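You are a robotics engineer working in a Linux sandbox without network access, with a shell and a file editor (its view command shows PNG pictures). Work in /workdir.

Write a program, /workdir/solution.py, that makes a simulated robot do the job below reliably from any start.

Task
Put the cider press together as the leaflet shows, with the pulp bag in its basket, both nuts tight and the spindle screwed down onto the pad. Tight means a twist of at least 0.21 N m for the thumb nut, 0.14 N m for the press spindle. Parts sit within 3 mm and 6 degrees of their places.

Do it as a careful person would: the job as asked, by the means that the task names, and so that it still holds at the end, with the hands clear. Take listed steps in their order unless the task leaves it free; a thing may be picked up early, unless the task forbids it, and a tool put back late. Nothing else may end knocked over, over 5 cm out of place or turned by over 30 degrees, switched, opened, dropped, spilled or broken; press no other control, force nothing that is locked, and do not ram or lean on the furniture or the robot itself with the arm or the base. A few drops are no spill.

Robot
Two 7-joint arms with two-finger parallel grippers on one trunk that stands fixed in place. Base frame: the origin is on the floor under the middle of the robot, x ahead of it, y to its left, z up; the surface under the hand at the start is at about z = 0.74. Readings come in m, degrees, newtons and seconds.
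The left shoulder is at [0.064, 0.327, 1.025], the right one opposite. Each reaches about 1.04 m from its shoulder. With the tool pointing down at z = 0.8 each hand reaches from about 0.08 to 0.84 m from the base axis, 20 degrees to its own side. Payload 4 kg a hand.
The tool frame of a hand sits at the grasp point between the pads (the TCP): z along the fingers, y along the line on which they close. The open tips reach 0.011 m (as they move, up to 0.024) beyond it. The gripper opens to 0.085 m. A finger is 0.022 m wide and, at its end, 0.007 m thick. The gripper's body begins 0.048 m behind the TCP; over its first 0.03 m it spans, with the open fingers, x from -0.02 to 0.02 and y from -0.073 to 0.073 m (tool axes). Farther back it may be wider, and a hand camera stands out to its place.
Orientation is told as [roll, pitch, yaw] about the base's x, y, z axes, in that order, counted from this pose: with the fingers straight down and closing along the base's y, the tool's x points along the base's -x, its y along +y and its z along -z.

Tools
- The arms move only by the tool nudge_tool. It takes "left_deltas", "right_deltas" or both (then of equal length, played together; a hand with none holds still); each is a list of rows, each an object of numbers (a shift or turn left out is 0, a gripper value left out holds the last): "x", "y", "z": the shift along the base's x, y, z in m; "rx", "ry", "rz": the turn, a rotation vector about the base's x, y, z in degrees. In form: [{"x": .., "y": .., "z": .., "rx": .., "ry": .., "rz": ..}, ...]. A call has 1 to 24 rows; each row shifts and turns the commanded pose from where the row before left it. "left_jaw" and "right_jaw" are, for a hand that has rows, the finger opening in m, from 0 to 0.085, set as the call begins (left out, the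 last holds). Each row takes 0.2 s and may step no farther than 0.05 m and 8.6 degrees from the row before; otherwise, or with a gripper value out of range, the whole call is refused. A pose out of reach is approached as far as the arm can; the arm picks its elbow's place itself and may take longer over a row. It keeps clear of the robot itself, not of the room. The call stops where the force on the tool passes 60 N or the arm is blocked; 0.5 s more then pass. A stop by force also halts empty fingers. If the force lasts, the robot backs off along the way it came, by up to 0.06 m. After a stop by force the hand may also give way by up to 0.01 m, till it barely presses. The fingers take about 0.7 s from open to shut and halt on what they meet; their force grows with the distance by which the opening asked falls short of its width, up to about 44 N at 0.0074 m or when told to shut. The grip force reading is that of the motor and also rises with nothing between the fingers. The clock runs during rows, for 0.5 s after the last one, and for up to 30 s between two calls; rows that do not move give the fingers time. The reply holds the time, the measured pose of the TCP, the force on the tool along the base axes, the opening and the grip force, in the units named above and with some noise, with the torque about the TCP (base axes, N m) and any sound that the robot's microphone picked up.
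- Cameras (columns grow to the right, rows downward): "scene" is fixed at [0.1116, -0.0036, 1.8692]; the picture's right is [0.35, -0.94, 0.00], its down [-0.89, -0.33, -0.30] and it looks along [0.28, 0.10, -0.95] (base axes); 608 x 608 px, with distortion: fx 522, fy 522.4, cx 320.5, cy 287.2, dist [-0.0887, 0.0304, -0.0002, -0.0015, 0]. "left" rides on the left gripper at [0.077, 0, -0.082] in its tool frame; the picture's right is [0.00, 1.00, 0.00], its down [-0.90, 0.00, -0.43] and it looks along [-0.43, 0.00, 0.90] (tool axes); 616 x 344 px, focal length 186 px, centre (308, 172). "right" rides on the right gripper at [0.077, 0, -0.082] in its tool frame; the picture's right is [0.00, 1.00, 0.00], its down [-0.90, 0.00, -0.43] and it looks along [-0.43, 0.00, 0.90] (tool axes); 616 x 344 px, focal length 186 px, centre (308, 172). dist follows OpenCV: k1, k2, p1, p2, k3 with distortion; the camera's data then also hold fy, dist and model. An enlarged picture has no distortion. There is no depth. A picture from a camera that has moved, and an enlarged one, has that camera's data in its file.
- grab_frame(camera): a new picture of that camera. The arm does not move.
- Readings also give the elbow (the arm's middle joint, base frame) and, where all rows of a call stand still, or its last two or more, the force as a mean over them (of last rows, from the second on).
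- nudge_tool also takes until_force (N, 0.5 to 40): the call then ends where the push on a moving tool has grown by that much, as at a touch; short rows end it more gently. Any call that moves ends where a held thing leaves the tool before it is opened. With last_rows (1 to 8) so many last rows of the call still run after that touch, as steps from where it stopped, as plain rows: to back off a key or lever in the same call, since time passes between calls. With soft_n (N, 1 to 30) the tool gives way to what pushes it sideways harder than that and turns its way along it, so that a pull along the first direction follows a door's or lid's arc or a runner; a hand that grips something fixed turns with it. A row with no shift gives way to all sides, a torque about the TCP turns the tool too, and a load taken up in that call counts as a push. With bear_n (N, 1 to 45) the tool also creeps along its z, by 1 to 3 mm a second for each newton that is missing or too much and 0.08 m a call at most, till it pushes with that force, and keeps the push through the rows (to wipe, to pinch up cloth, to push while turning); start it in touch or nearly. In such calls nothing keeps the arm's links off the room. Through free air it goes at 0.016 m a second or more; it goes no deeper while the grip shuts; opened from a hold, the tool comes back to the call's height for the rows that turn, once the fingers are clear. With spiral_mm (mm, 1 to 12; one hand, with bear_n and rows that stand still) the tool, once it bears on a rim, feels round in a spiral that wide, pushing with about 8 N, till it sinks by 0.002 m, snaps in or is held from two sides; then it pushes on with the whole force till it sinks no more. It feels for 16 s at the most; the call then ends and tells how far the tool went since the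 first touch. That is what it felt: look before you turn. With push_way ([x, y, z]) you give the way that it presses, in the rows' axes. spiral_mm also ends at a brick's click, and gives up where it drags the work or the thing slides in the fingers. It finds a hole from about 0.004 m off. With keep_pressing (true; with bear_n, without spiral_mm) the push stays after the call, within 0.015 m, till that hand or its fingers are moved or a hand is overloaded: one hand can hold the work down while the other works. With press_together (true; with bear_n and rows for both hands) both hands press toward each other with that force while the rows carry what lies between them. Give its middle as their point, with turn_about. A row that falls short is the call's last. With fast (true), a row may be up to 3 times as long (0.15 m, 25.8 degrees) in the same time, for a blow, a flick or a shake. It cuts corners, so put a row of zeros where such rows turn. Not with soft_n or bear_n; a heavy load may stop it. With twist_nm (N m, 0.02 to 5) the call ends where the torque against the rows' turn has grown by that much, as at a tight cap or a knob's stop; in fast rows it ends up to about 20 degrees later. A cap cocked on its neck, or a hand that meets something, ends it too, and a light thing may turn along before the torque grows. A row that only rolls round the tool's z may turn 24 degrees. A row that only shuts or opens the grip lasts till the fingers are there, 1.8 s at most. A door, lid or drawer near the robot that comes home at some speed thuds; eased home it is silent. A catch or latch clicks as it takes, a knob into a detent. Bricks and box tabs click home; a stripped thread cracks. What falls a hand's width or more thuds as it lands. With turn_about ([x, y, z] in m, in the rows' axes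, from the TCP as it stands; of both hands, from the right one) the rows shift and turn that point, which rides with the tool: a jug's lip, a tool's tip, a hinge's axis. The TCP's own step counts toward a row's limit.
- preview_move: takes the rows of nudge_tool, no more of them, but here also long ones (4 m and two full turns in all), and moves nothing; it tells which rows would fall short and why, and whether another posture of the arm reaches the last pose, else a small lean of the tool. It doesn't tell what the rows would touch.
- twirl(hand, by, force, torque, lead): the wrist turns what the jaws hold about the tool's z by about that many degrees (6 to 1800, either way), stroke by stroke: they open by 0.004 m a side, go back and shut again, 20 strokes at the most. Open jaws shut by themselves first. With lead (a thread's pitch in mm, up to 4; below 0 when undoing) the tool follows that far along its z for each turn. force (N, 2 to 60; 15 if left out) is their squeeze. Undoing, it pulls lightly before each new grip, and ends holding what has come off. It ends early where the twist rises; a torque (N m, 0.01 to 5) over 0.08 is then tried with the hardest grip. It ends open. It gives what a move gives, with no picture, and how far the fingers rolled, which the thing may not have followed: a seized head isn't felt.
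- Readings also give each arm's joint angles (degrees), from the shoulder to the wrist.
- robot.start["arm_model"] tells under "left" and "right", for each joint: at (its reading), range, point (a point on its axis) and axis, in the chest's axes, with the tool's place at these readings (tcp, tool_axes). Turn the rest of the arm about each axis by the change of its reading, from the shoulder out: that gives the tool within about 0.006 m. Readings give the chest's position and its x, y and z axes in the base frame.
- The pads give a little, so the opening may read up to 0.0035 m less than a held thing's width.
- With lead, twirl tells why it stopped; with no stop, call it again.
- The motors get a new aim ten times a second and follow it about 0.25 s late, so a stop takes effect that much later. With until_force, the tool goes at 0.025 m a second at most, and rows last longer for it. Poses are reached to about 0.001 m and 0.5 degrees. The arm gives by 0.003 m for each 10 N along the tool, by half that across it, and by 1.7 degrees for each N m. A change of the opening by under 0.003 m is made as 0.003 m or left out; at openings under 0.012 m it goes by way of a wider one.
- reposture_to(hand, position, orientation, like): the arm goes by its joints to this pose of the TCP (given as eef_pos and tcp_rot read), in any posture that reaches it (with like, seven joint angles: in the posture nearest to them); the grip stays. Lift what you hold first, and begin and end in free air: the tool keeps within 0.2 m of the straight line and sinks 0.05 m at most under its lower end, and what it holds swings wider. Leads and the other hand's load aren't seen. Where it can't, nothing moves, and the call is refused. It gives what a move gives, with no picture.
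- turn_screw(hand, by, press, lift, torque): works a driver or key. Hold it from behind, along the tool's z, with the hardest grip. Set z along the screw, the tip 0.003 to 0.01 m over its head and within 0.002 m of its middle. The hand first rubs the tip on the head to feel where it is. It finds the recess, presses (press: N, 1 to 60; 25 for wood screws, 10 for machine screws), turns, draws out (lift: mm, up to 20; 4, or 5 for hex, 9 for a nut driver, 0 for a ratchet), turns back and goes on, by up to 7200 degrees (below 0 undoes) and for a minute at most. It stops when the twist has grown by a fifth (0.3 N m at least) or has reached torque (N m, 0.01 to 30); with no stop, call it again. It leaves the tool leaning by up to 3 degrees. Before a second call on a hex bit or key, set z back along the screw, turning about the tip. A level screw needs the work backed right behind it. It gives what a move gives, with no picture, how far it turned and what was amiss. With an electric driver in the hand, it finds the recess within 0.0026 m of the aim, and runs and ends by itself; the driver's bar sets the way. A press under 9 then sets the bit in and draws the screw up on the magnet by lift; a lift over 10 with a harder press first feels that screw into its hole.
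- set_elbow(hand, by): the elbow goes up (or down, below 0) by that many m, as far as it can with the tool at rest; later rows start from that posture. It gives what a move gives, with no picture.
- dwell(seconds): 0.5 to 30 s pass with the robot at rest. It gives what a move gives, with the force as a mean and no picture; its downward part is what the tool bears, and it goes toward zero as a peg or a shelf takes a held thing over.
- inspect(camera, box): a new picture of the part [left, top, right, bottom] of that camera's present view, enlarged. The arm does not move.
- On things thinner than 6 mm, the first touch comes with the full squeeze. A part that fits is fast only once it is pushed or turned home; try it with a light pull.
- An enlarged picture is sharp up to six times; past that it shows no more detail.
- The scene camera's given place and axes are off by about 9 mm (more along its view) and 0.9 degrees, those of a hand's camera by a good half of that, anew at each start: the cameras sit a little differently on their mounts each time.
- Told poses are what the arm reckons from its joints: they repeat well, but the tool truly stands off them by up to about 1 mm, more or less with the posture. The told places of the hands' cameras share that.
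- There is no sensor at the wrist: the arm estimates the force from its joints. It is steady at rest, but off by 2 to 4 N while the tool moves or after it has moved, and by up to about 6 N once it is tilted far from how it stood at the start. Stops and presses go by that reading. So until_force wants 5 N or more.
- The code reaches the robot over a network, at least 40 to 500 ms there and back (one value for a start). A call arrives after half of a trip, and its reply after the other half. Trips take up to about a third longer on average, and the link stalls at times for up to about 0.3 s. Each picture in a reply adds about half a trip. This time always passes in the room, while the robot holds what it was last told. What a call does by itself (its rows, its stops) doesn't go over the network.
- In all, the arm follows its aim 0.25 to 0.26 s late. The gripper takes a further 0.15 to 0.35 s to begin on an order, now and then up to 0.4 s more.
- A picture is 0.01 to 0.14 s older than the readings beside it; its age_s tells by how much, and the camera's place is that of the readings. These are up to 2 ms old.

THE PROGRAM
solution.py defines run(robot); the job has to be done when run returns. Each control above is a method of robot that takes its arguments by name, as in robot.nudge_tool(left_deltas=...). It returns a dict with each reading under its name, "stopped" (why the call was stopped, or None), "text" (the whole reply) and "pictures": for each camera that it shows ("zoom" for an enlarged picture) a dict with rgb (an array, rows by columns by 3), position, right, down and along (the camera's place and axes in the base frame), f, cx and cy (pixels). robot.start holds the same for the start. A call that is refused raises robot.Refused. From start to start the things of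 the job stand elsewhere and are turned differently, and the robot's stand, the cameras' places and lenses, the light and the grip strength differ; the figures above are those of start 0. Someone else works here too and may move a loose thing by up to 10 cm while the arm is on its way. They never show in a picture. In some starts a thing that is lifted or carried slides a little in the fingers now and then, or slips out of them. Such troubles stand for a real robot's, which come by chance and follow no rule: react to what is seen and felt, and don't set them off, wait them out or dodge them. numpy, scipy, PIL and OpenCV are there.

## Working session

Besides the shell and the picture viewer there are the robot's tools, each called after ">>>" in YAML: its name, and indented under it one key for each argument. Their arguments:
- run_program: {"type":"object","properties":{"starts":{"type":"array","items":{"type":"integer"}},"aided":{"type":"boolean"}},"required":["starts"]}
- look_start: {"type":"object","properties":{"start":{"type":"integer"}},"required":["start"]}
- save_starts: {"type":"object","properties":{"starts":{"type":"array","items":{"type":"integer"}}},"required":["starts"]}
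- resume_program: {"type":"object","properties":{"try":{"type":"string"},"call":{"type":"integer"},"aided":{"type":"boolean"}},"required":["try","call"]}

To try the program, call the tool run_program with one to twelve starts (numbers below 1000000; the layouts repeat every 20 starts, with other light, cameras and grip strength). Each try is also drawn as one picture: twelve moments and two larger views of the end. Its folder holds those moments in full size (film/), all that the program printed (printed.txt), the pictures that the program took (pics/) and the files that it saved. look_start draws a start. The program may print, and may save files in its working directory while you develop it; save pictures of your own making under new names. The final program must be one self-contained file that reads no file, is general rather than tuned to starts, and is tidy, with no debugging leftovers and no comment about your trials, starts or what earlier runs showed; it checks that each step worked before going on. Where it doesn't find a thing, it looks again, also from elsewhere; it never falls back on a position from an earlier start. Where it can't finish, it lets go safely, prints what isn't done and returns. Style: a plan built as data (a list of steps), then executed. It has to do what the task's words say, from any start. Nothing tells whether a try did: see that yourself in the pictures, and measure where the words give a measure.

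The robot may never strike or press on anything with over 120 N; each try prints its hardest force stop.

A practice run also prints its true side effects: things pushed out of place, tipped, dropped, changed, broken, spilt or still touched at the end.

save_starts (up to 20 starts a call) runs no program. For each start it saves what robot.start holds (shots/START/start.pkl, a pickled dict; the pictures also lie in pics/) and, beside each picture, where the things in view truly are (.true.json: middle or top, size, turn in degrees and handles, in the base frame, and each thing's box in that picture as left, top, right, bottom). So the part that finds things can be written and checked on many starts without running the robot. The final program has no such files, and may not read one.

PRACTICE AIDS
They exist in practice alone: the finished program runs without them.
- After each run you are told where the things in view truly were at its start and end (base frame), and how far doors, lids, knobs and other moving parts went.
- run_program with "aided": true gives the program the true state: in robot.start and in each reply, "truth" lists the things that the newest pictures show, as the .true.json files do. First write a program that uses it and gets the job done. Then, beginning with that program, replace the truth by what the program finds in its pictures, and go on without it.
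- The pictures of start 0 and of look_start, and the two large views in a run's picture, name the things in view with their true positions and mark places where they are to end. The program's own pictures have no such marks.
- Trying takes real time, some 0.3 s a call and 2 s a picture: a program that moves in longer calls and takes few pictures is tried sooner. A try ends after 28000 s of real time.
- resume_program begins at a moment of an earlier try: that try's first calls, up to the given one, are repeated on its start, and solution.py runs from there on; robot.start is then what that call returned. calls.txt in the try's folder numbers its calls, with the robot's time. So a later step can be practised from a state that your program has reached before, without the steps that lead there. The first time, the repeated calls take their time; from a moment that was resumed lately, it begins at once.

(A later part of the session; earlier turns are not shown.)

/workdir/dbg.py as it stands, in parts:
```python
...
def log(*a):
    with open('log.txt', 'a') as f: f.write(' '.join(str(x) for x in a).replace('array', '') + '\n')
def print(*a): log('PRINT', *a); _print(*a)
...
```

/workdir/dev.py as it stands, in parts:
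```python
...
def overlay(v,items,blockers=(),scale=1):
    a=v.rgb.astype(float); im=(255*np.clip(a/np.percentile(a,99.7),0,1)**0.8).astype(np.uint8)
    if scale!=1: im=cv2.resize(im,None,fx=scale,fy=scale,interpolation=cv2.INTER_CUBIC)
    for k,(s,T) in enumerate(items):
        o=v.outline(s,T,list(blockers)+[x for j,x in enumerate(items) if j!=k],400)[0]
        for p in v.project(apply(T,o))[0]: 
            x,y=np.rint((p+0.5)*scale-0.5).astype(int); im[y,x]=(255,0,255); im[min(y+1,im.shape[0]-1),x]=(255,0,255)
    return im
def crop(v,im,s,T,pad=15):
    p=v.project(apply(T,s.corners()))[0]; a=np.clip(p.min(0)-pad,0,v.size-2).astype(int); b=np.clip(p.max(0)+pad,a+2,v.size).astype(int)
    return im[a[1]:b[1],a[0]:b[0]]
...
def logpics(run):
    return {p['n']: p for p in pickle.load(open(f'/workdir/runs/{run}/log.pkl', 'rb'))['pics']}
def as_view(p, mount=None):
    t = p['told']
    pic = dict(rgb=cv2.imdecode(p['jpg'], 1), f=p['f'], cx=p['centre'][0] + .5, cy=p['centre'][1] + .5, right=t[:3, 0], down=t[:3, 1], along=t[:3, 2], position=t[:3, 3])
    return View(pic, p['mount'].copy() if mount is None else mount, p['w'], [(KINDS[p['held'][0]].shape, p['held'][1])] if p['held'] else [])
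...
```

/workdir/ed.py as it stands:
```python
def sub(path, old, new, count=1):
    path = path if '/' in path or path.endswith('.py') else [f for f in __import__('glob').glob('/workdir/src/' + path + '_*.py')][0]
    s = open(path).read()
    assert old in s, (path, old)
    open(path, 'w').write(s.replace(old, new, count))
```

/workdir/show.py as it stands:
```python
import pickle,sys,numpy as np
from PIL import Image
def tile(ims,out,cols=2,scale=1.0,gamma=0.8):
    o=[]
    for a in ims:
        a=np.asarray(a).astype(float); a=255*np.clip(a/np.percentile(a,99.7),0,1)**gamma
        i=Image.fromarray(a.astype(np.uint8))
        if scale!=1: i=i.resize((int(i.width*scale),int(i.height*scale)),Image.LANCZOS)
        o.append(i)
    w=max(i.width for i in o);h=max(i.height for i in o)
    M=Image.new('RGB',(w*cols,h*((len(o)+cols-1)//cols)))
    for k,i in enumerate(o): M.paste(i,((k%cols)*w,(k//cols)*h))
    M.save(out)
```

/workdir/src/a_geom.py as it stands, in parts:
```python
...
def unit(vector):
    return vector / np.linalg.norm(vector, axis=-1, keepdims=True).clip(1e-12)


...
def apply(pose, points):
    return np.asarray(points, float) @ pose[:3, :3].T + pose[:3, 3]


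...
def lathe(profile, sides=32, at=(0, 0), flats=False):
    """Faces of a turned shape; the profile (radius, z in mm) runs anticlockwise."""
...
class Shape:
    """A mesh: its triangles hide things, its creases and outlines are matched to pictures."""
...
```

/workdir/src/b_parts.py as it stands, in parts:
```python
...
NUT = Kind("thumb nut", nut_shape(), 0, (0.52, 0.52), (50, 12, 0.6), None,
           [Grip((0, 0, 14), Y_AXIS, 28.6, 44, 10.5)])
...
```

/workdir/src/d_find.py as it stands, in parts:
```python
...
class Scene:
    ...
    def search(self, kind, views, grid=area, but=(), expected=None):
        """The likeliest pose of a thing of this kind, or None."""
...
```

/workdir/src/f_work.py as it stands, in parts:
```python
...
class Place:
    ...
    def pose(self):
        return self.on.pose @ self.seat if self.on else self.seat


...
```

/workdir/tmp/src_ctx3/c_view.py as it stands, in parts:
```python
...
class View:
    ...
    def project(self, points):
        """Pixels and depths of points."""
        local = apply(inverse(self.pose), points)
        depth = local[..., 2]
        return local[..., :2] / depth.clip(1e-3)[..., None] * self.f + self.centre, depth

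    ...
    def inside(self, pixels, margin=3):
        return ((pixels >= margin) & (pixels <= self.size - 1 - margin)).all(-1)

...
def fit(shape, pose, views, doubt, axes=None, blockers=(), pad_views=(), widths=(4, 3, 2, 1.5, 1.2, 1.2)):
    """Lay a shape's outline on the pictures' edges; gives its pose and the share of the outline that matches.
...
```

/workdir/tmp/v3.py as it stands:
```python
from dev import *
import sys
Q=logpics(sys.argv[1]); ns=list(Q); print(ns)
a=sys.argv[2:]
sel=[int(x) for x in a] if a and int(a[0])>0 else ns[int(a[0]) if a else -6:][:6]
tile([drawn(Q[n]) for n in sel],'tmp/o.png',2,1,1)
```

```bash
cd /workdir; for d in runs/023*; do echo == $d; grep -E "PRINT|Error|SEEK|heard" $d/log.txt | cut -c1-220; grep STEP $d/log.txt | tail -1; done
```

```text
== runs/023_start0
PRINT stand stave 3 in its pocket: the stave does not go into its place
PRINT stand stave 3 in its pocket: the stave does not go into its place
PRINT start the first thumb nut on its thread: the thumb nut does not go into its place
PRINT start the first thumb nut on its thread: the thumb nut does not go into its place
PRINT start the first thumb nut on its thread: the thumb nut does not go into its place
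PRINT start the first thumb nut on its thread: the thumb nut does not go into its place
PRINT Stopped: the thumb nut does not go into its place. Not done: start the first thumb nut on its thread; tighten the first thumb nut; start the second thumb nut on its thread; tighten the second thumb nut; start the s
STEP 15 start the first thumb nut on its thread after call 485 cpu 43
== runs/023_start1
PRINT start the spindle on its thread: the spindle slipped out of the fingers
PRINT start the spindle on its thread: the spindle is not to be found
PRINT start the spindle on its thread: there is no way to take the spindle
PRINT start the spindle on its thread: there is no way to take the spindle
PRINT Stopped: there is no way to take the spindle. Not done: start the spindle on its thread; tighten the spindle; take the hands away
STEP 19 start the spindle on its thread after call 490 cpu 42
== runs/023_start2
PRINT put the pulp bag in the basket: the pulp bag slipped out of the fingers
SEEK pulp bag [0.41  0.317 0.74 ] 0 0 true-est [-0.2 -2.   0. ] yaw 0.0 tilt 0 c [0.41, 0.315, 0.784]
PRINT start the first thumb nut on its thread: the thumb nut does not go into its place
PRINT start the first thumb nut on its thread: the thumb nut does not go into its place
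PRINT start the first thumb nut on its thread: the thumb nut does not go into its place
PRINT start the first thumb nut on its thread: the thumb nut does not go into its place
PRINT Stopped: the thumb nut does not go into its place. Not done: start the first thumb nut on its thread; tighten the first thumb nut; start the second thumb nut on its thread; tighten the second thumb nut; start the s
STEP 15 start the first thumb nut on its thread after call 373 cpu 39
== runs/023_start3
PRINT set the pocket ring round the boss: the pocket ring slipped out of the fingers
SEEK pocket ring [0.296 0.325 0.74 ] 36 0 true-est [-0.4  0.6  0. ] yaw 0.5 tilt 0 c [0.296, 0.326, 0.752]
PRINT set the top hoop on the staves: the top hoop slipped out of the fingers
SEEK top hoop [ 0.336 -0.133  0.74 ] 13 0 true-est [-0.7 -0.8 -0.5] yaw 0.1 tilt 0 c [0.335, -0.134, 0.75]
PRINT start the first thumb nut on its thread: the thumb nut does not go into its place
PRINT start the first thumb nut on its thread: the thumb nut cannot be brought to its place like this
PRINT start the first thumb nut on its thread: the thumb nut cannot be brought to its place like this
PRINT start the first thumb nut on its thread: the thumb nut cannot be brought to its place like this
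PRINT Stopped: the thumb nut cannot be brought to its place like this. Not done: start the first thumb nut on its thread; tighten the first thumb nut; start the second thumb nut on its thread; tighten the second thumb nu
STEP 15 start the first thumb nut on its thread after call 397 cpu 41
== runs/023_start5
PRINT start the first thumb nut on its thread: the thumb nut slipped out of the fingers
SEEK thumb nut [ 0.634 -0.39   0.74 ] 0 0 true-est [-1.6 -1.6  0. ] yaw 0.0 tilt 0 c [0.632, -0.392, 0.747]
PRINT start the second thumb nut on its thread: the thumb nut slipped out of the fingers
SEEK thumb nut [ 0.28  -0.449  0.74 ] 0 0 true-est [ 29.1 445.4 179. ] yaw 0.0 tilt 0 c [0.309, -0.004, 0.926]
PRINT start the second thumb nut on its thread: the thumb nut slipped out of the fingers
SEEK thumb nut [ 0.278 -0.448  0.74 ] 0 0 true-est [ 31.5 443.7 179. ] yaw 0.0 tilt 0 c [0.309, -0.004, 0.926]
#455 nudge_ r deltas=23r[73.8,405.4,173.1,-0.2,-0.0,161.3] t=667.4 p=[500.8 -178.3 916.5] e=[-31.1 -172.7 -54. ][-0.1 -0.2 -68.6] F=[0 -1 -2] Tz=-0.07 w=0.0 q=[-19 48 -71 93 48 74 48] STOP=stopped in row 13 (right hand):
PRINT start the second thumb nut on its thread: the thumb nut slipped out of the fingers
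SEEK thumb nut [ 0.494 -0.206  0.74 ] 0 0 true-est [-184.6  202.   179. ] yaw 0.0 tilt 0 c [0.309, -0.004, 0.926]
PRINT start the spindle on its thread: the spindle does not go into its place
PRINT start the spindle on its thread: the spindle does not go into its place
PRINT start the spindle on its thread: the spindle does not go into its place
PRINT start the spindle on its thread: the spindle slipped out of the fingers
PRINT Stopped: the spindle slipped out of the fingers. Not done: start the spindle on its thread; tighten the spindle; take the hands away
STEP 19 start the spindle on its thread after call 488 cpu 47
== runs/023_start6
PRINT start the second thumb nut on its thread: the thumb nut does not go into its place
PRINT start the second thumb nut on its thread: the thumb nut does not go into its place
PRINT start the second thumb nut on its thread: the thumb nut does not go into its place
PRINT start the second thumb nut on its thread: the thumb nut does not go into its place
PRINT Stopped: the thumb nut does not go into its place. Not done: start the second thumb nut on its thread; tighten the second thumb nut; start the spindle on its thread; tighten the spindle; take the hands away
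STEP 17 start the second thumb nut on its thread after call 401 cpu 42
== runs/023_start7
PRINT start the second thumb nut on its thread: the thumb nut slipped out of the fingers
SEEK thumb nut [ 0.577 -0.192  0.74 ] 0 0 true-est [  1.6 229.  179. ] yaw 0.0 tilt 0 c [0.579, 0.037, 0.926]
PRINT start the spindle on its thread: the spindle is not where it was
SEEK rack [0.548 0.326 0.74 ] -92 0 
PRINT start the spindle on its thread: the spindle is not where it was
SEEK rack [0.548 0.326 0.74 ] -92 0 
PRINT start the spindle on its thread: the spindle is not where it was
SEEK rack [0.548 0.325 0.74 ] -92 0 
PRINT start the spindle on its thread: the spindle is not where it was
PRINT Stopped: the spindle is not where it was. Not done: start the spindle on its thread; tighten the spindle; take the hands away
STEP 19 start the spindle on its thread after call 436 cpu 41
== runs/023_start8
PRINT start the spindle on its thread: the spindle slipped out of the fingers
PRINT start the spindle on its thread: the spindle is not to be found
PRINT start the spindle on its thread: the fingers missed the spindle
PRINT start the spindle on its thread: the spindle is not where it was
PRINT Stopped: the spindle is not where it was. Not done: start the spindle on its thread; tighten the spindle; take the hands away
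STEP 19 start the spindle on its thread after call 470 cpu 43
```

```bash
cd /workdir
cat > tmp/holds.py <<'EOF'
import sys,glob,re
for d in sorted(glob.glob(f'/workdir/runs/{sys.argv[1]}*')):
    print('==',d[-7:]); step=''
    for l in open(d+'/log.txt'):
        if l.startswith('STEP'): step=l.split()[1]
        if l.startswith('HOLD'):
            m=re.findall(r'\[([^\]]*)\]',l); v=[[float(x) for x in a.replace(',',' ').split()] for a in m]
            big=max(map(abs,v[0]))>2.2
            if len(v)>3 and max(map(abs,v[1]))<30: big|=max(map(abs,v[1]))>2.2 or max(map(abs,v[3]))>2.2 or int(re.search(r'tilt (\d+)',l).group(1))>1
            if big: print(step,re.sub(r' +',' ',re.sub(r' c \[.*?\]','',l.strip())).replace('true-est','')[5:])
EOF
./py tmp/holds.py 023 | cut -c1-130 | head -150
```

```text
== _start0
2 [ 0.5 0.2 2.7 -0.1 0.2 -0.4]  [ 0.8 -1.3 0.2] yaw -0.1 tilt 0 PRIOR  [ 0.8 -1.9 -2.5] yaw 0.3
4 [ 1.2 -0. 2. 0.1 1.5 0.2]  [-1.5 -1.1 -1.7] yaw -0.4 tilt 0 PRIOR  [ 0.3 -0.3 -3.7] yaw -0.6
4 [ 0.1 0. -0.1 0.1 0. 0. ]  [-2.2 -1.2 -1.6] yaw 0.2 tilt 2 PRIOR  [-2.1 -1.1 -1.5] yaw 0.1
4 [ 0.5 0. -1. -0. -2.2 0.1]  [-2.5 -1.5 -1.5] yaw 0.4 tilt 5 PRIOR  [-3.1 -1.8 -0.5] yaw 0.3
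4 [-0. 0. -0.6 -0.1 -2.7 -0. ]  [-2.7 -2.4 -1.5] yaw 0.1 tilt 5 PRIOR  [-4. -3.1 -1. ] yaw 0.1
4 [-0.1 -0. 0.1 0. -0.3 0. ]  [-1.8 -2.1 -2.2] yaw 0.7 tilt 3 PRIOR  [-2.1 -2.2 -2.3] yaw 0.6
4 [ 0.3 0. -0.7 0. -2.2 -0.1]  [-2.5 -2.2 -1.4] yaw -0.2 tilt 5 PRIOR  [-3.4 -2.5 -0.7] yaw -0.1
4 [-0.6 -0.1 -0.2 0.1 -4. 0.1]  [-1.4 -1.2 -0.8] yaw 0.3 tilt 6 PRIOR  [-3.9 -2.2 -0.7] yaw 0.2
4 [-0.4 -0. 0.4 -0. -0. -0.1]  [-1. -1.2 -0.3] yaw 0.2 tilt 2 PRIOR  [-1.3 -1.3 -0.8] yaw 0.3
4 [-0.2 -0.1 -0.7 0.2 -5.3 0. ]  [ 0.6 -1.5 0.4] yaw -0.0 tilt 6 PRIOR  [-2.3 -2.5 1.2] yaw -0.0
6 [ 0.3 0.1 0.2 -0.3 0.6 0. ]  [ 0.9 -1.6 0.3] yaw 0.1 tilt 1 PRIOR  [ 0.9 -2.3 0.1] yaw 0.1
7 [ 0.6 0.1 4.2 -0.2 0.3 0.1]  [ 0.8 -0.7 -0.3] yaw -0.8 tilt 1 PRIOR  [ 1.3 -1.3 -4.4] yaw -0.9
15 [-4.4 -0. 4.6 -0.1 -1.4 0. ]  [-128.7 -251.8 -193.3] yaw -0.2 tilt 0 PRIOR  [-128.7 -256.2 -197.9] yaw -0.2
15 [-0.2 -0. 3.2 -0.1 -2.6 0.1]  [-126.2 -257.3 -192.4] yaw 0.3 tilt 0 PRIOR  [-126.2 -257.7 -195.4] yaw 0.2
15 [-0.3 0. 2.8 0. 0.1 0.1]  [-127.6 -256.7 -195.7] yaw -0.4 tilt 0 PRIOR  [-127.6 -256.8 -198.5] yaw 0.5
15 [-0.3 -0. 2.9 -0.4 -0.6 0.1]  [-128. -256.2 -192.8] yaw -0.4 tilt 0 PRIOR  [-128. -256.4 -195.6] yaw 0.4
== _start1
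2 [ 0.6 0.3 7.4 -0.4 2. -0.3]  [ 0.9 1.6 -0.4] yaw -0.1 tilt 0 PRIOR  [-0.2 0.3 -7.8] yaw 0.1
2 [ 1. 0. -1.3 0.2 -0.1 0.2]  [ 1.1 2.7 -1.3] yaw -0.5 tilt 3 PRIOR  [ 0.9 1.7 -0. ] yaw -0.7
2 [-2.1 0.1 0.3 -0.2 -6.1 -0. ]  [-0.6 -0.2 1.4] yaw 0.1 tilt 7 PRIOR  [1.6 5.4 1.2] yaw 0.1
6 [-0.8 0.3 8.9 0.1 2.4 -0.4]  [-0.1 -1.5 -3.4] yaw -0.1 tilt 0 PRIOR  [ -0.5 -1.8 -12.3] yaw 0.4
6 [-0. -0. -0. -0.7 0.4 -0.2]  [-0.2 -1.1 -3.6] yaw -0.8 tilt 2 PRIOR  [-0.7 -1.1 -3.5] yaw -0.5
8 [-0.4 0.1 8. -0.3 7.2 -0.2]  [-2.7 1. -1.9] yaw -0.5 tilt 1 PRIOR  [ 0.4 -0.5 -9.7] yaw -0.3
8 [ 1.7 -0. 2.3 0. -8.4 0.1]  [-0.6 -0.7 0.9] yaw 0.0 tilt 9 PRIOR  [-4.4 1. -0.9] yaw -0.1
10 [ 0.1 -0.4 3.8 -0.6 -1. -0.3]  [ 0.5 -0.7 -0.9] yaw 0.3 tilt 1 PRIOR  [ 0.1 -0.8 -5.4] yaw 0.6
11 [-0.5 -0.1 2.4 0.2 0.4 -0.1]  [ 0.1 -0.5 -1.3] yaw 0.5 tilt 1 PRIOR  [ 0.2 -0.2 -3.7] yaw -0.4
== _start2
== _start3
1 [ 0.4 -0. 2.7 1.1 0.2 -0. ]  [-0.3 1. -1.5] yaw 0.4 tilt 1 PRIOR  [ 0. 0.7 -5.2] yaw 0.4
1 [ 0. -0.1 3.4 0.2 0.1 -0. ]  [-0.5 0.8 -1.1] yaw 0.4 tilt 0 PRIOR  [-0.4 0.8 -4.7] yaw 0.5
2 [-0.8 -0.1 4.3 -0.1 0.5 -0. ]  [-0.2 0.6 0.5] yaw 0.9 tilt 0 PRIOR  [-0.4 1. -3.8] yaw 0.9
10 [-0.3 0.4 6.1 1.6 0.4 -0.1]  [-0.1 -1.2 -0.8] yaw -0.4 tilt 3 PRIOR  [ 0.1 -1.4 -8.5] yaw -0.3
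13 [ 1.3 -0.2 -2.1 0.3 1.2 -0. ]  [ 0.1 -1.7 -2.4] yaw -0.3 tilt 0 PRIOR  [ 0. -0.3 -0.4] yaw -0.3
15 [-4.3 -0.1 7.7 -0.2 -6.8 0.1]  [ 346.1 -66.5 -190.2] yaw 0.4 tilt 0 PRIOR  [ 350.4 -64.7 -197.9] yaw 0.4
15 [ 1.8 -0.1 -2.1 -0.4 -3.1 0.1]  [ 350.5 -62.7 -201.3] yaw 0.4 tilt 0 PRIOR  [ 349.6 -63.2 -198.8] yaw 0.4
== _start5
5 [-0.1 0.2 2.2 -0.1 0.3 -0.3]  [-0.2 0.1 -0.3] yaw -1.2 tilt 0 PRIOR  [-0.4 0.1 -2.5] yaw -1.0
17 [ 1.2 -0.2 -2.5 -0. 0.4 0.4]  [-152.5 406.9 162.7] yaw 0.3 tilt 0 PRIOR  [-151. 407. 165.1] yaw -0.1
19 [-0.2 -0.2 -1.7 0.3 -2.5 -0.1] PRIOR
19 [-1.4 -0.1 0.5 -0.6 2.3 0. ] PRIOR
19 [ 5. 0.4 3.8 0.6 -6. 0.1] PRIOR
19 [-4. -0.2 3.5 -0.2 -0.6 0.4] PRIOR
== _start6
17 [-8.1 -0. 5.7 -0.1 -5.6 0.1]  [-5.7 0.4 5.9] yaw -0.0 tilt 1 PRIOR  [ 2.6 -0.1 0.2] yaw -0.1
17 [ 0.2 -0.1 -0.3 -0.5 0.1 0.1]  [-5.2 1.5 5.6] yaw 0.4 tilt 6 PRIOR  [-5.3 1.4 6. ] yaw 0.3
17 [ 0.2 -0.1 -0.3 -0.5 0.1 0. ]  [-5.1 1.7 5.2] yaw -0.1 tilt 6 PRIOR  [-5.3 1.7 5.5] yaw -0.2
17 [ 0.1 -0.1 -0.1 -0.4 0. 0. ]  [-5.2 1.8 5. ] yaw 0.3 tilt 6 PRIOR  [-5.2 1.7 5.1] yaw 0.2
17 [-0. 0. -0. -0.2 -0.1 0. ]  [-5.5 0.9 5. ] yaw -0.1 tilt 6 PRIOR  [-5.4 0.9 5. ] yaw -0.1
17 [-0.3 -0. 0.3 -0.2 -0.4 0.1]  [-5.3 1.6 4.9] yaw -0.1 tilt 6 PRIOR  [-5. 1.6 4.6] yaw -0.2
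17 [ 0.2 -0. -0.2 0.1 0.2 0.1]  [-4.6 1.9 6.2] yaw -0.1 tilt 6 PRIOR  [-4.8 1.8 6.4] yaw -0.2
17 [ 0.1 0. -0.1 -0. -0.2 0. ]  [-5.4 1.4 5.4] yaw 0.1 tilt 6 PRIOR  [-5.4 1.5 5.5] yaw 0.1
17 [-0.1 -0. 0.1 -0.3 -0.2 0. ]  [-5.1 1.1 5.7] yaw 0.1 tilt 6 PRIOR  [-5. 1.1 5.6] yaw 0.1
17 [ 0. -0. -0. -0. -0.3 0. ]  [-5. 1.6 5.3] yaw 0.4 tilt 6 PRIOR  [-5. 1.6 5.3] yaw 0.4
17 [-0.3 0.2 0.3 0. 0.1 0. ]  [-5.3 1.9 6.3] yaw 0.5 tilt 7 PRIOR  [-5. 2.1 5.9] yaw 0.4
17 [ 0.4 -0.2 -0.4 0.1 -0.1 0.1]  [-4.6 1.6 5.7] yaw 0.5 tilt 6 PRIOR  [-4.9 1.5 6.2] yaw 0.4
== _start7
1 [-0.4 0.2 6.3 -1.9 0.4 0.2]  [-0.9 -0.2 -1.4] yaw 0.5 tilt 2 PRIOR  [-1.4 -0.4 -9.4] yaw 0.3
6 [-0.5 -0.2 4. 0.1 0.9 0.4]  [-1.2 -0.8 -0.9] yaw 0.1 tilt 0 PRIOR  [-1. -0.6 -4.9] yaw -0.3
14 [-0.2 0. 0.3 0.2 -6.4 -0.3]  [ 0.8 0.4 -1. ] yaw 0.3 tilt 6 PRIOR  [ 0.6 0.3 -1.3] yaw 0.6
15 [ 1.2 0. -2.2 -0.3 -0. 0.2]  [ 2.5 -0.2 -2.6] yaw 0.1 tilt 0 PRIOR  [ 1.3 0.1 -0.3] yaw -0.1
19 [-0.9 -0.1 4.1 -0.3 -7.2 0.4] PRIOR
19 [ 6.9 -0.1 11.2 0.3 7.6 0.2] PRIOR
== _start8
14 [-0.2 0.1 0.8 0. -5.2 -0. ]  [ 0.9 0.1 -0.1] yaw -0.2 tilt 6 PRIOR  [ 0.8 -0. -0.9] yaw -0.2
15 [ 0.3 -0. -0.4 -0. 2.2 0.2]  [-0.9 -1.2 -2.1] yaw 0.0 tilt 2 PRIOR  [-1. -0.9 -1.7] yaw -0.2
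```

```bash
cd /workdir && for d in runs/023*; do echo == $d; grep -B2 "PRINT.*slipped" $d/log.txt | grep -v "^--" | sed 's/ q=\[[^]]*\]//; s/ Tz=[^ ]*//; s/ e=\[[^]]*\]\[[^]]*\]//' | cut -c1-250; done
```

```text
== runs/023_start0
== runs/023_start1
#517 nudge_ l deltas=1r[0.0,0.0,10.0,0.0,0.0,0.0] t=804.0 p=[412.7 96.4 1008.1] F=[1 -4 -20] w=24.4
#518 nudge_ l deltas=24r[6.5,9.2,13.9,0.2,-0.1,182.6] t=805.3 p=[413.4 95.8 1025.8] F=[-1 -1 1] w=0.0 STOP=stopped in row 4 (left hand): the held thing left the tool
PRINT start the spindle on its thread: the spindle slipped out of the fingers
== runs/023_start2
#276 nudge_ l deltas=3r[0.0,0.0,30.0,0.0,0.0,0.0] t=442.6 p=[395.2 434.3 866.5] F=[-1 1 -3] w=20.4
#277 nudge_ l deltas=15r[68.1,-457.7,121.5,0.3,0.4,-54.4] t=444.4 p=[423.3 247.7 929.4] F=[-1 2 1] w=0.0 STOP=stopped in row 6 (left hand): the held thing left the tool
PRINT put the pulp bag in the basket: the pulp bag slipped out of the fingers
== runs/023_start3
#52 nudge_ l deltas=1r[0.0,0.0,0.0,0.0,0.0,0.0] jaw=0.0 t=106.1 p=[325.2 369.9 774. ] F=[0 0 0] w=17.3
#53 nudge_ l deltas=3r[0.0,0.0,30.0,0.0,0.0,0.0] t=107.6 p=[324.8 370.2 804.6] F=[-1 1 0] w=0.0 STOP=stopped in row 3 (left hand): the held thing left the tool
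PRINT set the pocket ring round the boss: the pocket ring slipped out of the fingers
#276 nudge_ r deltas=1r[0.0,0.0,0.0,0.0,0.0,0.0] jaw=0.0 t=455.6 p=[284. -122.3 774.2] F=[1 1 1] w=12.1
#277 nudge_ r deltas=3r[0.0,0.0,30.0,0.0,0.0,0.0] t=457.2 p=[283.8 -123.1 804.6] F=[1 0 2] w=0.0 STOP=stopped in row 3 (right hand): the held thing left the tool
PRINT set the top hoop on the staves: the top hoop slipped out of the fingers
== runs/023_start5
#361 nudge_ r deltas=1r[0.0,0.0,0.0,0.0,0.0,0.0] jaw=0.0 t=537.6 p=[634. -390.7 766.8] F=[0 1 -2] w=26.9
#362 nudge_ r deltas=3r[0.0,0.0,30.0,0.0,0.0,0.0] t=539.1 p=[634.4 -390.6 797.4] F=[-1 0 -2] w=0.0 STOP=stopped in row 3 (right hand): the held thing left the tool
PRINT start the first thumb nut on its thread: the thumb nut slipped out of the fingers
#406 nudge_ r deltas=3r[0.0,0.0,30.0,0.0,0.0,0.0] t=603.4 p=[277.7 -448.8 798.8] F=[0 0 -4] w=26.9
#407 nudge_ r deltas=5r[197.1,28.1,-11.5,0.2,0.1,-0.3] t=604.4 p=[357.9 -437.3 793.4] F=[0 1 -1] w=0.0 STOP=stopped in row 3 (right hand): the held thing left the tool
PRINT start the second thumb nut on its thread: the thumb nut slipped out of the fingers
#419 nudge_ r deltas=1r[0.0,0.0,0.0,0.0,0.0,0.0] jaw=0.0 t=622.1 p=[282. -449.5 768. ] F=[-1 0 -1] w=26.9
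#420 nudge_ r deltas=3r[0.0,0.0,30.0,0.0,0.0,0.0] t=623.4 p=[281.6 -449. 799.1] F=[0 0 -1] w=20.4
PRINT start the second thumb nut on its thread: the thumb nut slipped out of the fingers
#454 nudge_ r deltas=3r[0.0,0.0,30.0,0.0,0.0,0.0] t=664.3 p=[458.3 -410.2 797.8] F=[-1 1 -3] w=28.8
#455 nudge_ r deltas=23r[73.8,405.4,173.1,-0.2,-0.0,161.3] t=667.4 p=[500.8 -178.3 916.5] F=[0 -1 -2] w=0.0 STOP=stopped in row 13 (right hand): the held thing left the tool heard: thud
PRINT start the second thumb nut on its thread: the thumb nut slipped out of the fingers
#725 nudge_ l deltas=12r[-1.4,1.2,0.0,0.0,0.0,-90.0] bear_n=5 t=1119.2 p=[423.2 8.6 959.6] F=[-1 14 2] w=24.5
#726 nudge_ l deltas=12r[1.2,1.4,0.0,0.0,-0.0,-90.0] bear_n=5 t=1121.5 p=[422.4 -2.3 965.2] F=[1 -2 0] w=0.0 STOP=stopped in row 9 (left hand): the held thing left the tool
PRINT start the spindle on its thread: the spindle slipped out of the fingers
PRINT Stopped: the spindle slipped out of the fingers. Not done: start the spindle on its thread; tighten the spindle; take the hands away
== runs/023_start6
== runs/023_start7
#405 nudge_ r deltas=1r[0.0,0.0,0.0,0.0,0.0,0.0] jaw=0.0 t=742.5 p=[576.6 -190.5 767.2] F=[1 2 -1] w=28.9
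#406 nudge_ r deltas=3r[0.0,0.0,30.0,0.0,0.0,0.0] t=744.2 p=[576.3 -189.9 796.8] F=[2 1 0] w=0.0 STOP=stopped in row 3 (right hand): the held thing left the tool
PRINT start the second thumb nut on its thread: the thumb nut slipped out of the fingers
== runs/023_start8
#548 nudge_ l deltas=1r[0.0,0.0,10.0,0.0,0.0,0.0] t=880.7 p=[476.9 74.2 1004.6] F=[0 -4 -27] w=24.4
#549 nudge_ l deltas=24r[7.4,9.5,18.3,0.2,-0.0,182.5] t=883.1 p=[478.8 76.1 1031.9] F=[0 -1 0] w=0.0 STOP=stopped in row 9 (left hand): the held thing left the tool
PRINT start the spindle on its thread: the spindle slipped out of the fingers
```

```bash
cd /workdir && cat > S <<'EOF'
#!/bin/bash
# S run step [width]: short log of one step
awk -v k=$2 '/^STEP/{on=($2==k)} on' runs/$1/log.txt | sed 's/ q=\[[^]]* \([-0-9]*\)\]/ q7=\1/; s/ t=[0-9.]*//; s/nudge_ //; s/deltas=//; s/stopped in row [0-9]* ([a-z]* hand): //; s/until_force/uf/; s/-0\.0\b/0/g; s/0\.0\b/0/g' | grep -v inspec | grep -E -v '^#[0-9]+ . [^ ]* (jaw=[0-9.]* )?(uf=8 )?p=[^S]*$' | sed 's/  */ /g' | cut -c1-${3:-190}
EOF
chmod +x S; ./S 023_start1 19 | head -24; echo; ./S 023_start8 19 | grep -A8 -B3 "bear" | head -22; echo; ./S 023_start2 15 | head -32
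```

```text
STEP 19 start the spindle on its thread after call 490 cpu 42
CHOOSE spindle left (0, 0, 85) yaw -163 lean 0 final 0.1s
#492 repost r p=[420.4 -449.8 1080.5] e=[0.4 0.2 0.5][-0. 0.2 0.2] F=[0 1 0] Tz=-0.1 w=43.9 q7=104
 refine spindle [-0.1 0.1 -0. 0. 0. -0.8] 0.75
 refine spindle [-3.2 -2.9 0. 0. 0. -3.7] 0.75
 refine spindle [-0.1 -0. -3.1 -0.1 -4. -1.3] 0.43
 refine spindle [ 7.3 -12.9 0. 0. 0. -4. ] 0
 refine spindle [-2.4 5.9 0. 0. 0. 1.9] 0.49
LOCATE spindle [-0.2 0.1 0. 0. 0. -1. ] 0.3s
HOLD [ 0.3 0.2 -0. 0.3 0.1 -0.4] PRIOR 
 refine press base [ 0.2 0.9 -0. 0. 0. -0.9] 0.84
 refine cross beam [ 0.6 -0.3 0. 0. 0. 0.8] 0.85
#511 l 7r[0,0,-17.0,0,0,0] uf=10 p=[413. 95.3 1000.5] e=[-0.3 -0.1 7.3][0.1 -0.1 -0.4] F=[1 -1 2] Tz=-0.03 w=24.8 q7=-125 STOP=felt
LOWER True [ 0.4 -0.7 2.6]
#512 l 12r[0.2,0.4,0,0,0,-90] bear_n=5 p=[413.2 96. 999.5] e=[0. 0.3 -1. ][0.1 0.1 0.2] F=[1 -1 2] Tz=-0.15 w=24.8 q7=-40
#513 l 12r[0.4,-0.2,0,0,0,-90] bear_n=5 p=[413. 95.9 998.8] e=[-0.6 0.3 -0.7][-0.1 -0.4 0. ] F=[0 1 1] Tz=0.02 w=24.8 q7=44
#514 l 12r[-0.2,-0.4,0,0,0,-90] bear_n=5 p=[412.5 95. 997.6] e=[-0.9 -0.1 -1.2][-0.2 -0.2 0.1] F=[0 0 4] Tz=0.12 w=24.8 q7=124
#516 l 9r[0,0,8.0,0,0,0] uf=7 p=[412.3 96. 1004. ] e=[-1.1 0.9 -3.6][-0.1 -0.1 0.3] F=[0 0 -7] Tz=-0.02 w=24.8 q7=124
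THREAD False [-0.7 0.5 6.1]
#518 l 24r[6.5,9.2,13.9,0.2,-0.1,182.6] p=[413.4 95.8 1025.8] e=[-5.8 -9.8 3.8][0.4 0.4 -162.8] F=[-1 -1 1] Tz=0.13 w=0 q7=107 STOP=the held thing left the tool
PRINT start the spindle on its thread: the spindle slipped out of the fingers
 refine spindle [-2.7 2. 0. 0. 0. 0.9] 0.25
 refine spindle [-1.1 7.2 0. 0. 0. -0.4] 0.3
 refine spindle [ 2.9 -9.5 0. 0. 0. -5.6] 0.2

 refine cross beam [-0.3 -2. 0. 0. 0. 1.3] 0.87
#542 l 7r[0,0,-17.0,0,0,0] uf=10 p=[477.8 74.8 1000.9] e=[-1.2 0.6 8.1][0.1 0.2 0. ] F=[0 0 0] Tz=0.16 w=24.4 q7=-136 STOP=felt
LOWER True [-0.2 0.5 2.1]
#543 l 12r[0.6,-0.8,0,0,0,-90] bear_n=5 p=[478.1 74.2 999.7] e=[-0.3 0.2 -1.2][-0.3 -0.2 -0.1] F=[-1 1 4] Tz=0.36 w=24.4 q7=-55
#544 l 12r[-0.8,-0.6,0,0,0,-90] bear_n=5 p=[477.5 73. 998.9] e=[-0. -0.4 -0.8][-0.2 0.2 -0.2] F=[-1 -1 2] Tz=0.17 w=24.4 q7=25
#545 l 12r[-0.6,0.8,0,0,0,-90] bear_n=5 p=[476.8 74.1 997.8] e=[-0.2 -0.1 -1.1][0.1 0.3 0.1] F=[-1 0 2] Tz=0.06 w=24.4 q7=105
#547 l 9r[0,0,8.0,0,0,0] uf=7 p=[476.9 73.9 1004.4] e=[-0.1 -0.3 -3.4][0.1 0.3 0.3] F=[-1 -2 -8] Tz=0.1 w=24.4 q7=105
THREAD False [-0.4 0.1 5.6]
#549 l 24r[7.4,9.5,18.3,0.2,0,182.5] p=[478.8 76.1 1031.9] e=[-5.5 -7.6 9. ][0.5 0.3 -121.2] F=[0 -1 0] Tz=0.08 w=0 q7=54 STOP=the held thing left the tool
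PRINT start the spindle on its thread: the spindle slipped out of the fingers
 refine spindle [ 7.9 3.7 0. 0. 0. -3.4] 0.37
 refine spindle [-5.9 9.7 0. 0. 0. 5.7] 0.35
 refine spindle [-9.9 3.1 -0. 0. 0. -7. ] 0.33
 refine spindle [-5.3 -8.8 0. 0. 0. -4.1] 0.4

STEP 15 start the first thumb nut on its thread after call 373 cpu 39
CHOOSE thumb nut right (0, 0, 14) yaw -165 lean 0 final 0.1s
 refine thumb nut [-0.5 -0.3 0. 0. 0. 0. ] 0.61
 refine thumb nut [-0.5 -0.3 0. 0. 0. 0. ] 0.61
LOCATE thumb nut [-0.5 -0.3 0. 0. 0. 0. ] true-est [418.8 52.8 0. ] yaw 0 tilt 0 c [0.773, -0.32, 0.747] 0.1s
HOLD [ 0.7 -0.1 -1.7 0.1 -0.2 0.2] true-est [ 187.1 -293.8 -198.7] yaw 0.2 tilt 0 c [0.773, -0.32, 0.747] PRIOR true-est [ 186.3 -293.8 -197.1] yaw 0.1
 refine press base [-0.9 0.2 -0. 0. 0. 0.8] 0.7
#393 r 6r[0,0,-14.0,0,0,0] uf=10 p=[586.6 -24.1 949.3] e=[0.6 0.5 9.6][0. -0.1 -0.2] F=[0 1 0] Tz=0.07 w=26.7 q7=126 STOP=felt
LOWER False [-0.2 0.2 4.2]
HOLD [ 0.8 0. -0.8 -0. 0.7 0.2] true-est [ 188.6 -295.9 -198.3] yaw -0.1 tilt 0 c [0.773, -0.32, 0.747] PRIOR true-est [ 187.9 -295.8 -197.5] yaw -0.3
 refine press base [0.2 0.1 0. 0. 0. 0. ] 0.7
#403 r 6r[0,0,-14.0,0,0,0] uf=10 p=[587.2 -24.3 949.4] e=[-0.3 -0.1 11.1][0.3 0.2 -0.1] F=[0 0 0] Tz=0.03 w=26.7 q7=126 STOP=felt
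#404 r 2r[0,0,0,0,0,0] bear_n=10 spiral_mm=3 push_way=[0, 0, -1] p=[585.6 -26.6 946.6] e=[-1.6 -2.3 -2.8][-0.5 -0. 0.1] F=[-2 0 0] Tz=0.01 w=26.7 q7=126 STOP=it sank and bears again, or is h
LOWER False [-1.9 -2.4 2.3]
HOLD [ 0. -0. -1. -0.1 0.6 0.2] true-est [ 187.7 -295.3 -192.3] yaw 0 tilt 0 c [0.773, -0.32, 0.747] PRIOR true-est [ 187.7 -295.3 -191.2] yaw -0.2
 refine press base [ 0.3 -0.3 0. 0. 0. -0.1] 0.7
#417 r 6r[0,0,-14.0,0,0,0] uf=10 p=[587.4 -24.4 949.1] e=[-0.7 0.1 6.4][-0.4 0.4 -0.1] F=[1 2 2] Tz=0.05 w=26.7 q7=125 STOP=felt
#418 r 2r[0,0,0,0,0,0] bear_n=10 spiral_mm=3 push_way=[0, 0, -1] p=[585.6 -26.7 946.3] e=[-1.8 -2.3 -2.8][-0.1 0.6 0.3] F=[1 0 2] Tz=0.29 w=26.7 q7=126 STOP=it sank and bears again, or is he
LOWER False [-2. -2.1 3. ]
PRINT start the first thumb nut on its thread: the thumb nut does not go into its place
HOLD [-0.2 0.1 -0.1 -0.1 0.3 0.2] true-est [ 186.7 -295. -197.6] yaw 0 tilt 0 c [0.773, -0.32, 0.747] PRIOR true-est [ 187. -295. -197.5] yaw -0.2
 refine press base [-0.2 -0.1 -0. 0. 0. -0. ] 0.68
#433 r 6r[0,0,-14.0,0,0,0] uf=10 p=[586.8 -24.9 948.7] e=[-0.2 0.4 11.3][-0.1 -0.2 0.2] F=[0 0 1] Tz=0.02 w=26.7 q7=126 STOP=felt
LOWER False [-0.2 -0. 5.5]
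HOLD [-0. -0. -0. 0. 0.1 0.2] true-est [ 186.7 -294.9 -197.4] yaw 0.3 tilt 0 c [0.773, -0.32, 0.747] PRIOR true-est [ 186.7 -294.9 -197.4] yaw 0.2
 refine press base [ 0. 0.3 0. 0. 0. -0.1] 0.7
#445 r 6r[0,0,-14.0,0,0,0] uf=10 p=[586.4 -24.6 948.6] e=[0.2 -0. 11.3][0. -0. 0.] F=[0 0 0] Tz=0.02 w=26.7 q7=126 STOP=felt
#446 r 2r[0,0,0,0,0,0] bear_n=10 spiral_mm=3 push_way=[0, 0, -1] p=[585.7 -26.7 946.1] e=[-0.7 -2.1 -2.5][0.4 0.5 0.1] F=[1 0 1] Tz=0.06 w=26.7 q7=126 STOP=it sank and bears again, or is hel
LOWER False [-1.3 -1.9 2.9]
HOLD [ 0.3 0. -0.3 0.1 0.5 0.2] true-est [ 187.8 -294.4 -192.4] yaw 0 tilt 0 c [0.773, -0.32, 0.747] PRIOR true-est [ 187.5 -294.3 -192. ] yaw -0.2
 refine press base [ 0.2 -0.2 0. 0. 0. -0. ] 0.69
#459 r 6r[0,0,-14.0,0,0,0] uf=10 p=[587.8 -25.1 948.6] e=[-0.6 -0.3 7. ][-0.2 0.5 0.2] F=[0 0 1] Tz=0.16 w=26.7 q7=126 STOP=felt
```

```bash
cd /workdir && grep -E "^#3(7[4-9]|8[0-9]|9[0-3]) inspec" runs/023_start2/log.txt | cut -c1-60;  ./py tmp/v3.py 023_start2 385 386 388 389 2>&1 | tail -1 | cut -c1-100
```

```text
#375 inspec r box=[0, 0, 616, 344]
#384 inspec r box=[228, 165, 400, 261]
#385 inspec r box=[0, 0, 616, 344]
#387 inspec r box=[228, 165, 400, 261]
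#388 inspec r box=[0, 0, 616, 344]
KeyError: 386
```

```bash
cd /workdir && ./py tmp/v3.py 023_start2 384 385 387 388 >/dev/null
```

```text
(no output)
```

View /workdir/tmp/o.png

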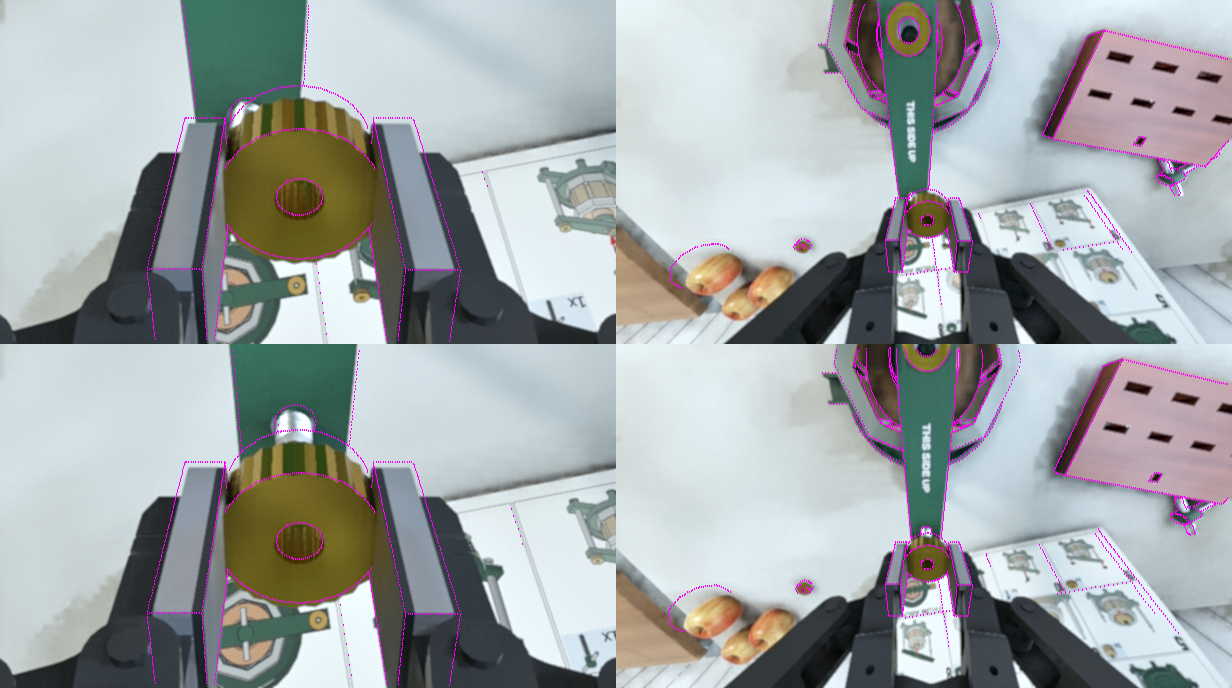

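```bash
cd /workdir && cat > tmp/n1.py <<'EOF'
from dev import *
ims=[]
Q=logpics('022_start4')
print([ (n,round(p['f'])) for n,p in Q.items()])
def cut(p,T,shape,s=3,pad=25):
    v=as_view(p); im=overlay(v,[]); c=crop(v,im,shape,T,pad); k=300/max(c.shape[:2]); return cv2.copyMakeBorder(cv2.resize(c,None,fx=k,fy=k,interpolation=cv2.INTER_CUBIC),0,300,0,300,0)[:300,:300]
for run in ('022_start4','023_start8','023_start7','023_start1'):
    Q=logpics(run); c=[]
    for n,p in Q.items():
        v=as_view(p)
        for name,T,h in p['things']:
            if name=='thumb nut' and not h:
                px,d=v.project(apply(T,[0,0,0.007])); ray=unit(T[:3,3]-v.pose[:3,3])
                if d>0 and v.inside(px,25): c.append((v.f/d*np.hypot(*ray[:2])**2,n,T,round(math.degrees(math.acos(-ray[2])))))
    for s,n,T,a in sorted(c,key=lambda x:-x[0])[:2]: ims.append(cut(Q[n],T,NUT.shape,pad=8)); print(run,n,a)
tile(ims,'tmp/o.png',4,1,1)
EOF
./py tmp/n1.py
```

```text
[(332, 186), (341, 645), (342, 264), (344, 645), (345, 264), (394, 186), (402, 653), (403, 219), (405, 653), (406, 219), (455, 302), (457, 270), (466, 384), (467, 440), (469, 384), (470, 440), (478, 350), (480, 305), (491, 333), (492, 363), (494, 333), (495, 363), (505, 186), (514, 354), (515, 449), (517, 354), (518, 449)]
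022_start4 515 41
022_start4 518 39
023_start8 535 42
023_start8 538 40
023_start7 324 46
023_start7 325 46
023_start1 426 52
023_start1 505 48
```

View /workdir/tmp/o.png

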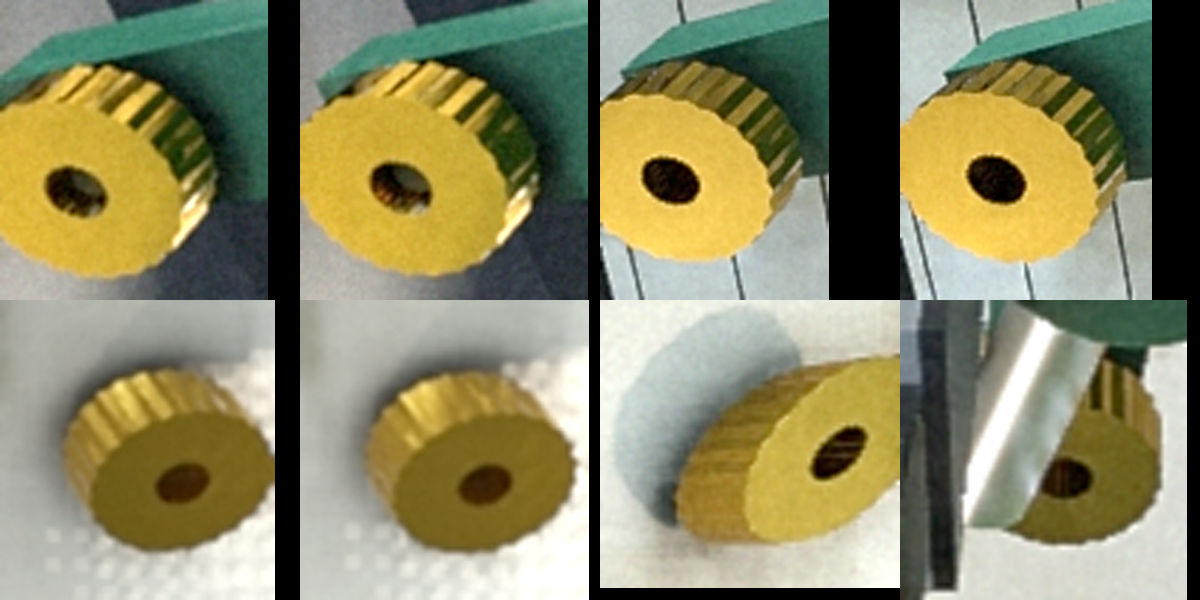

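```bash
cd /workdir && cat > tmp/n2.py <<'EOF'
from dev import *
V=[]
for run in ('022_start4','023_start8','023_start7','023_start1','023_start2','023_start5'):
    Q=logpics(run); c=[]
    for n,p in Q.items():
        if p['held'] and p['held'][0]=='thumb nut' and p['f']>600 and len(c)<2: v=as_view(p); c.append((v,v.tool@p['held'][1]))
    V+=c[:1]
def shape(R=14.3,low=4.5,bore=4,top=14): return Shape(lathe([(bore,low),(R,low),(R,top),(bore,top),(bore,low)],24))
def score(**k):
    s=shape(**k); r=[]
    for v,T in V:
        v.hand=v.hand[:1]
        P,sh=fit(s,T,[v],(0.5,0.5,2,0.3,0.3,0),v.tool); r.append((sh,1e3*(P[2,3]-T[2,3])))
    return np.mean(r,0).round(3), np.array(r)[:,1].round(1)
for low in (0,3,4,4.5,5,5.5,6,7): print('low',low,score(low=low))
for R in (13.6,13.8,14,14.2,14.4,14.6): print('R',R,score(R=R))
for b in (3.6,3.8,4,4.2,4.4): print('b',b,score(bore=b))
EOF
./py tmp/n2.py; ls tmp/*.png pics | head -50
```

```text
low 0 (array([0.526, 1.65 ]), array([1.9, 0.9, 1.9, 1.1, 1.4, 2.7]))
low 3 (array([0.577, 1.012]), array([ 1.6,  0. ,  1.4, -0. ,  0.6,  2.4]))
low 4 (array([0.666, 1.626]), array([2.5, 0.8, 1.6, 1.1, 1.1, 2.7]))
low 4.5 (array([0.677, 2.028]), array([2.8, 1.2, 2.1, 1.5, 1.5, 3. ]))
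low 5 (array([0.635, 2.328]), array([2.9, 1.5, 2.5, 1.8, 1.9, 3.4]))
low 5.5 (array([0.551, 2.162]), array([2.2, 1.5, 2.7, 0.9, 2.2, 3.4]))
low 6 (array([0.492, 1.551]), array([2.2, 1. , 2.2, 1. , 1.9, 1.1]))
low 7 (array([0.5  , 1.333]), array([2.2, 0.8, 2. , 1.2, 1.4, 0.4]))
R 13.6 (array([0.404, 0.917]), array([-0.3,  1.8,  0.5,  1.5,  0.7,  1.2]))
R 13.8 (array([0.448, 1.735]), array([0. , 3.1, 0.7, 1.3, 3.5, 1.9]))
R 14 (array([0.585, 2.778]), array([3. , 2.7, 3.3, 1.1, 2.9, 3.7]))
R 14.2 (array([0.672, 2.456]), array([3.2, 1.7, 2.5, 2. , 2. , 3.4]))
R 14.4 (array([0.677, 1.59 ]), array([2.4, 0.7, 1.7, 1. , 1. , 2.7]))
R 14.6 (array([0.671, 0.705]), array([ 1.6, -0.2,  0.8,  0.1,  0.1,  1.9]))
b 3.6 (array([0.645, 1.922]), array([2.7, 1.3, 1.9, 1.4, 1.4, 2.8]))
b 3.8 (array([0.646, 1.934]), array([2.8, 1.2, 1.9, 1.4, 1.3, 2.9]))
b 4 (array([0.677, 2.028]), array([2.8, 1.2, 2.1, 1.5, 1.5, 3. ]))
b 4.2 (array([0.732, 2.105]), array([2.9, 1.3, 2.1, 1.6, 1.7, 3. ]))
b 4.4 (array([0.713, 1.97 ]), array([2.7, 1.3, 1.9, 1.4, 1.5, 2.9]))
tmp/a.png
tmp/b.png
tmp/f1.png
tmp/f10.png
tmp/f2.png
tmp/f3.png
tmp/f4.png
tmp/f5.png
tmp/f6.png
tmp/f7.png
tmp/f8.png
tmp/f9.png
tmp/o.png

pics:
```

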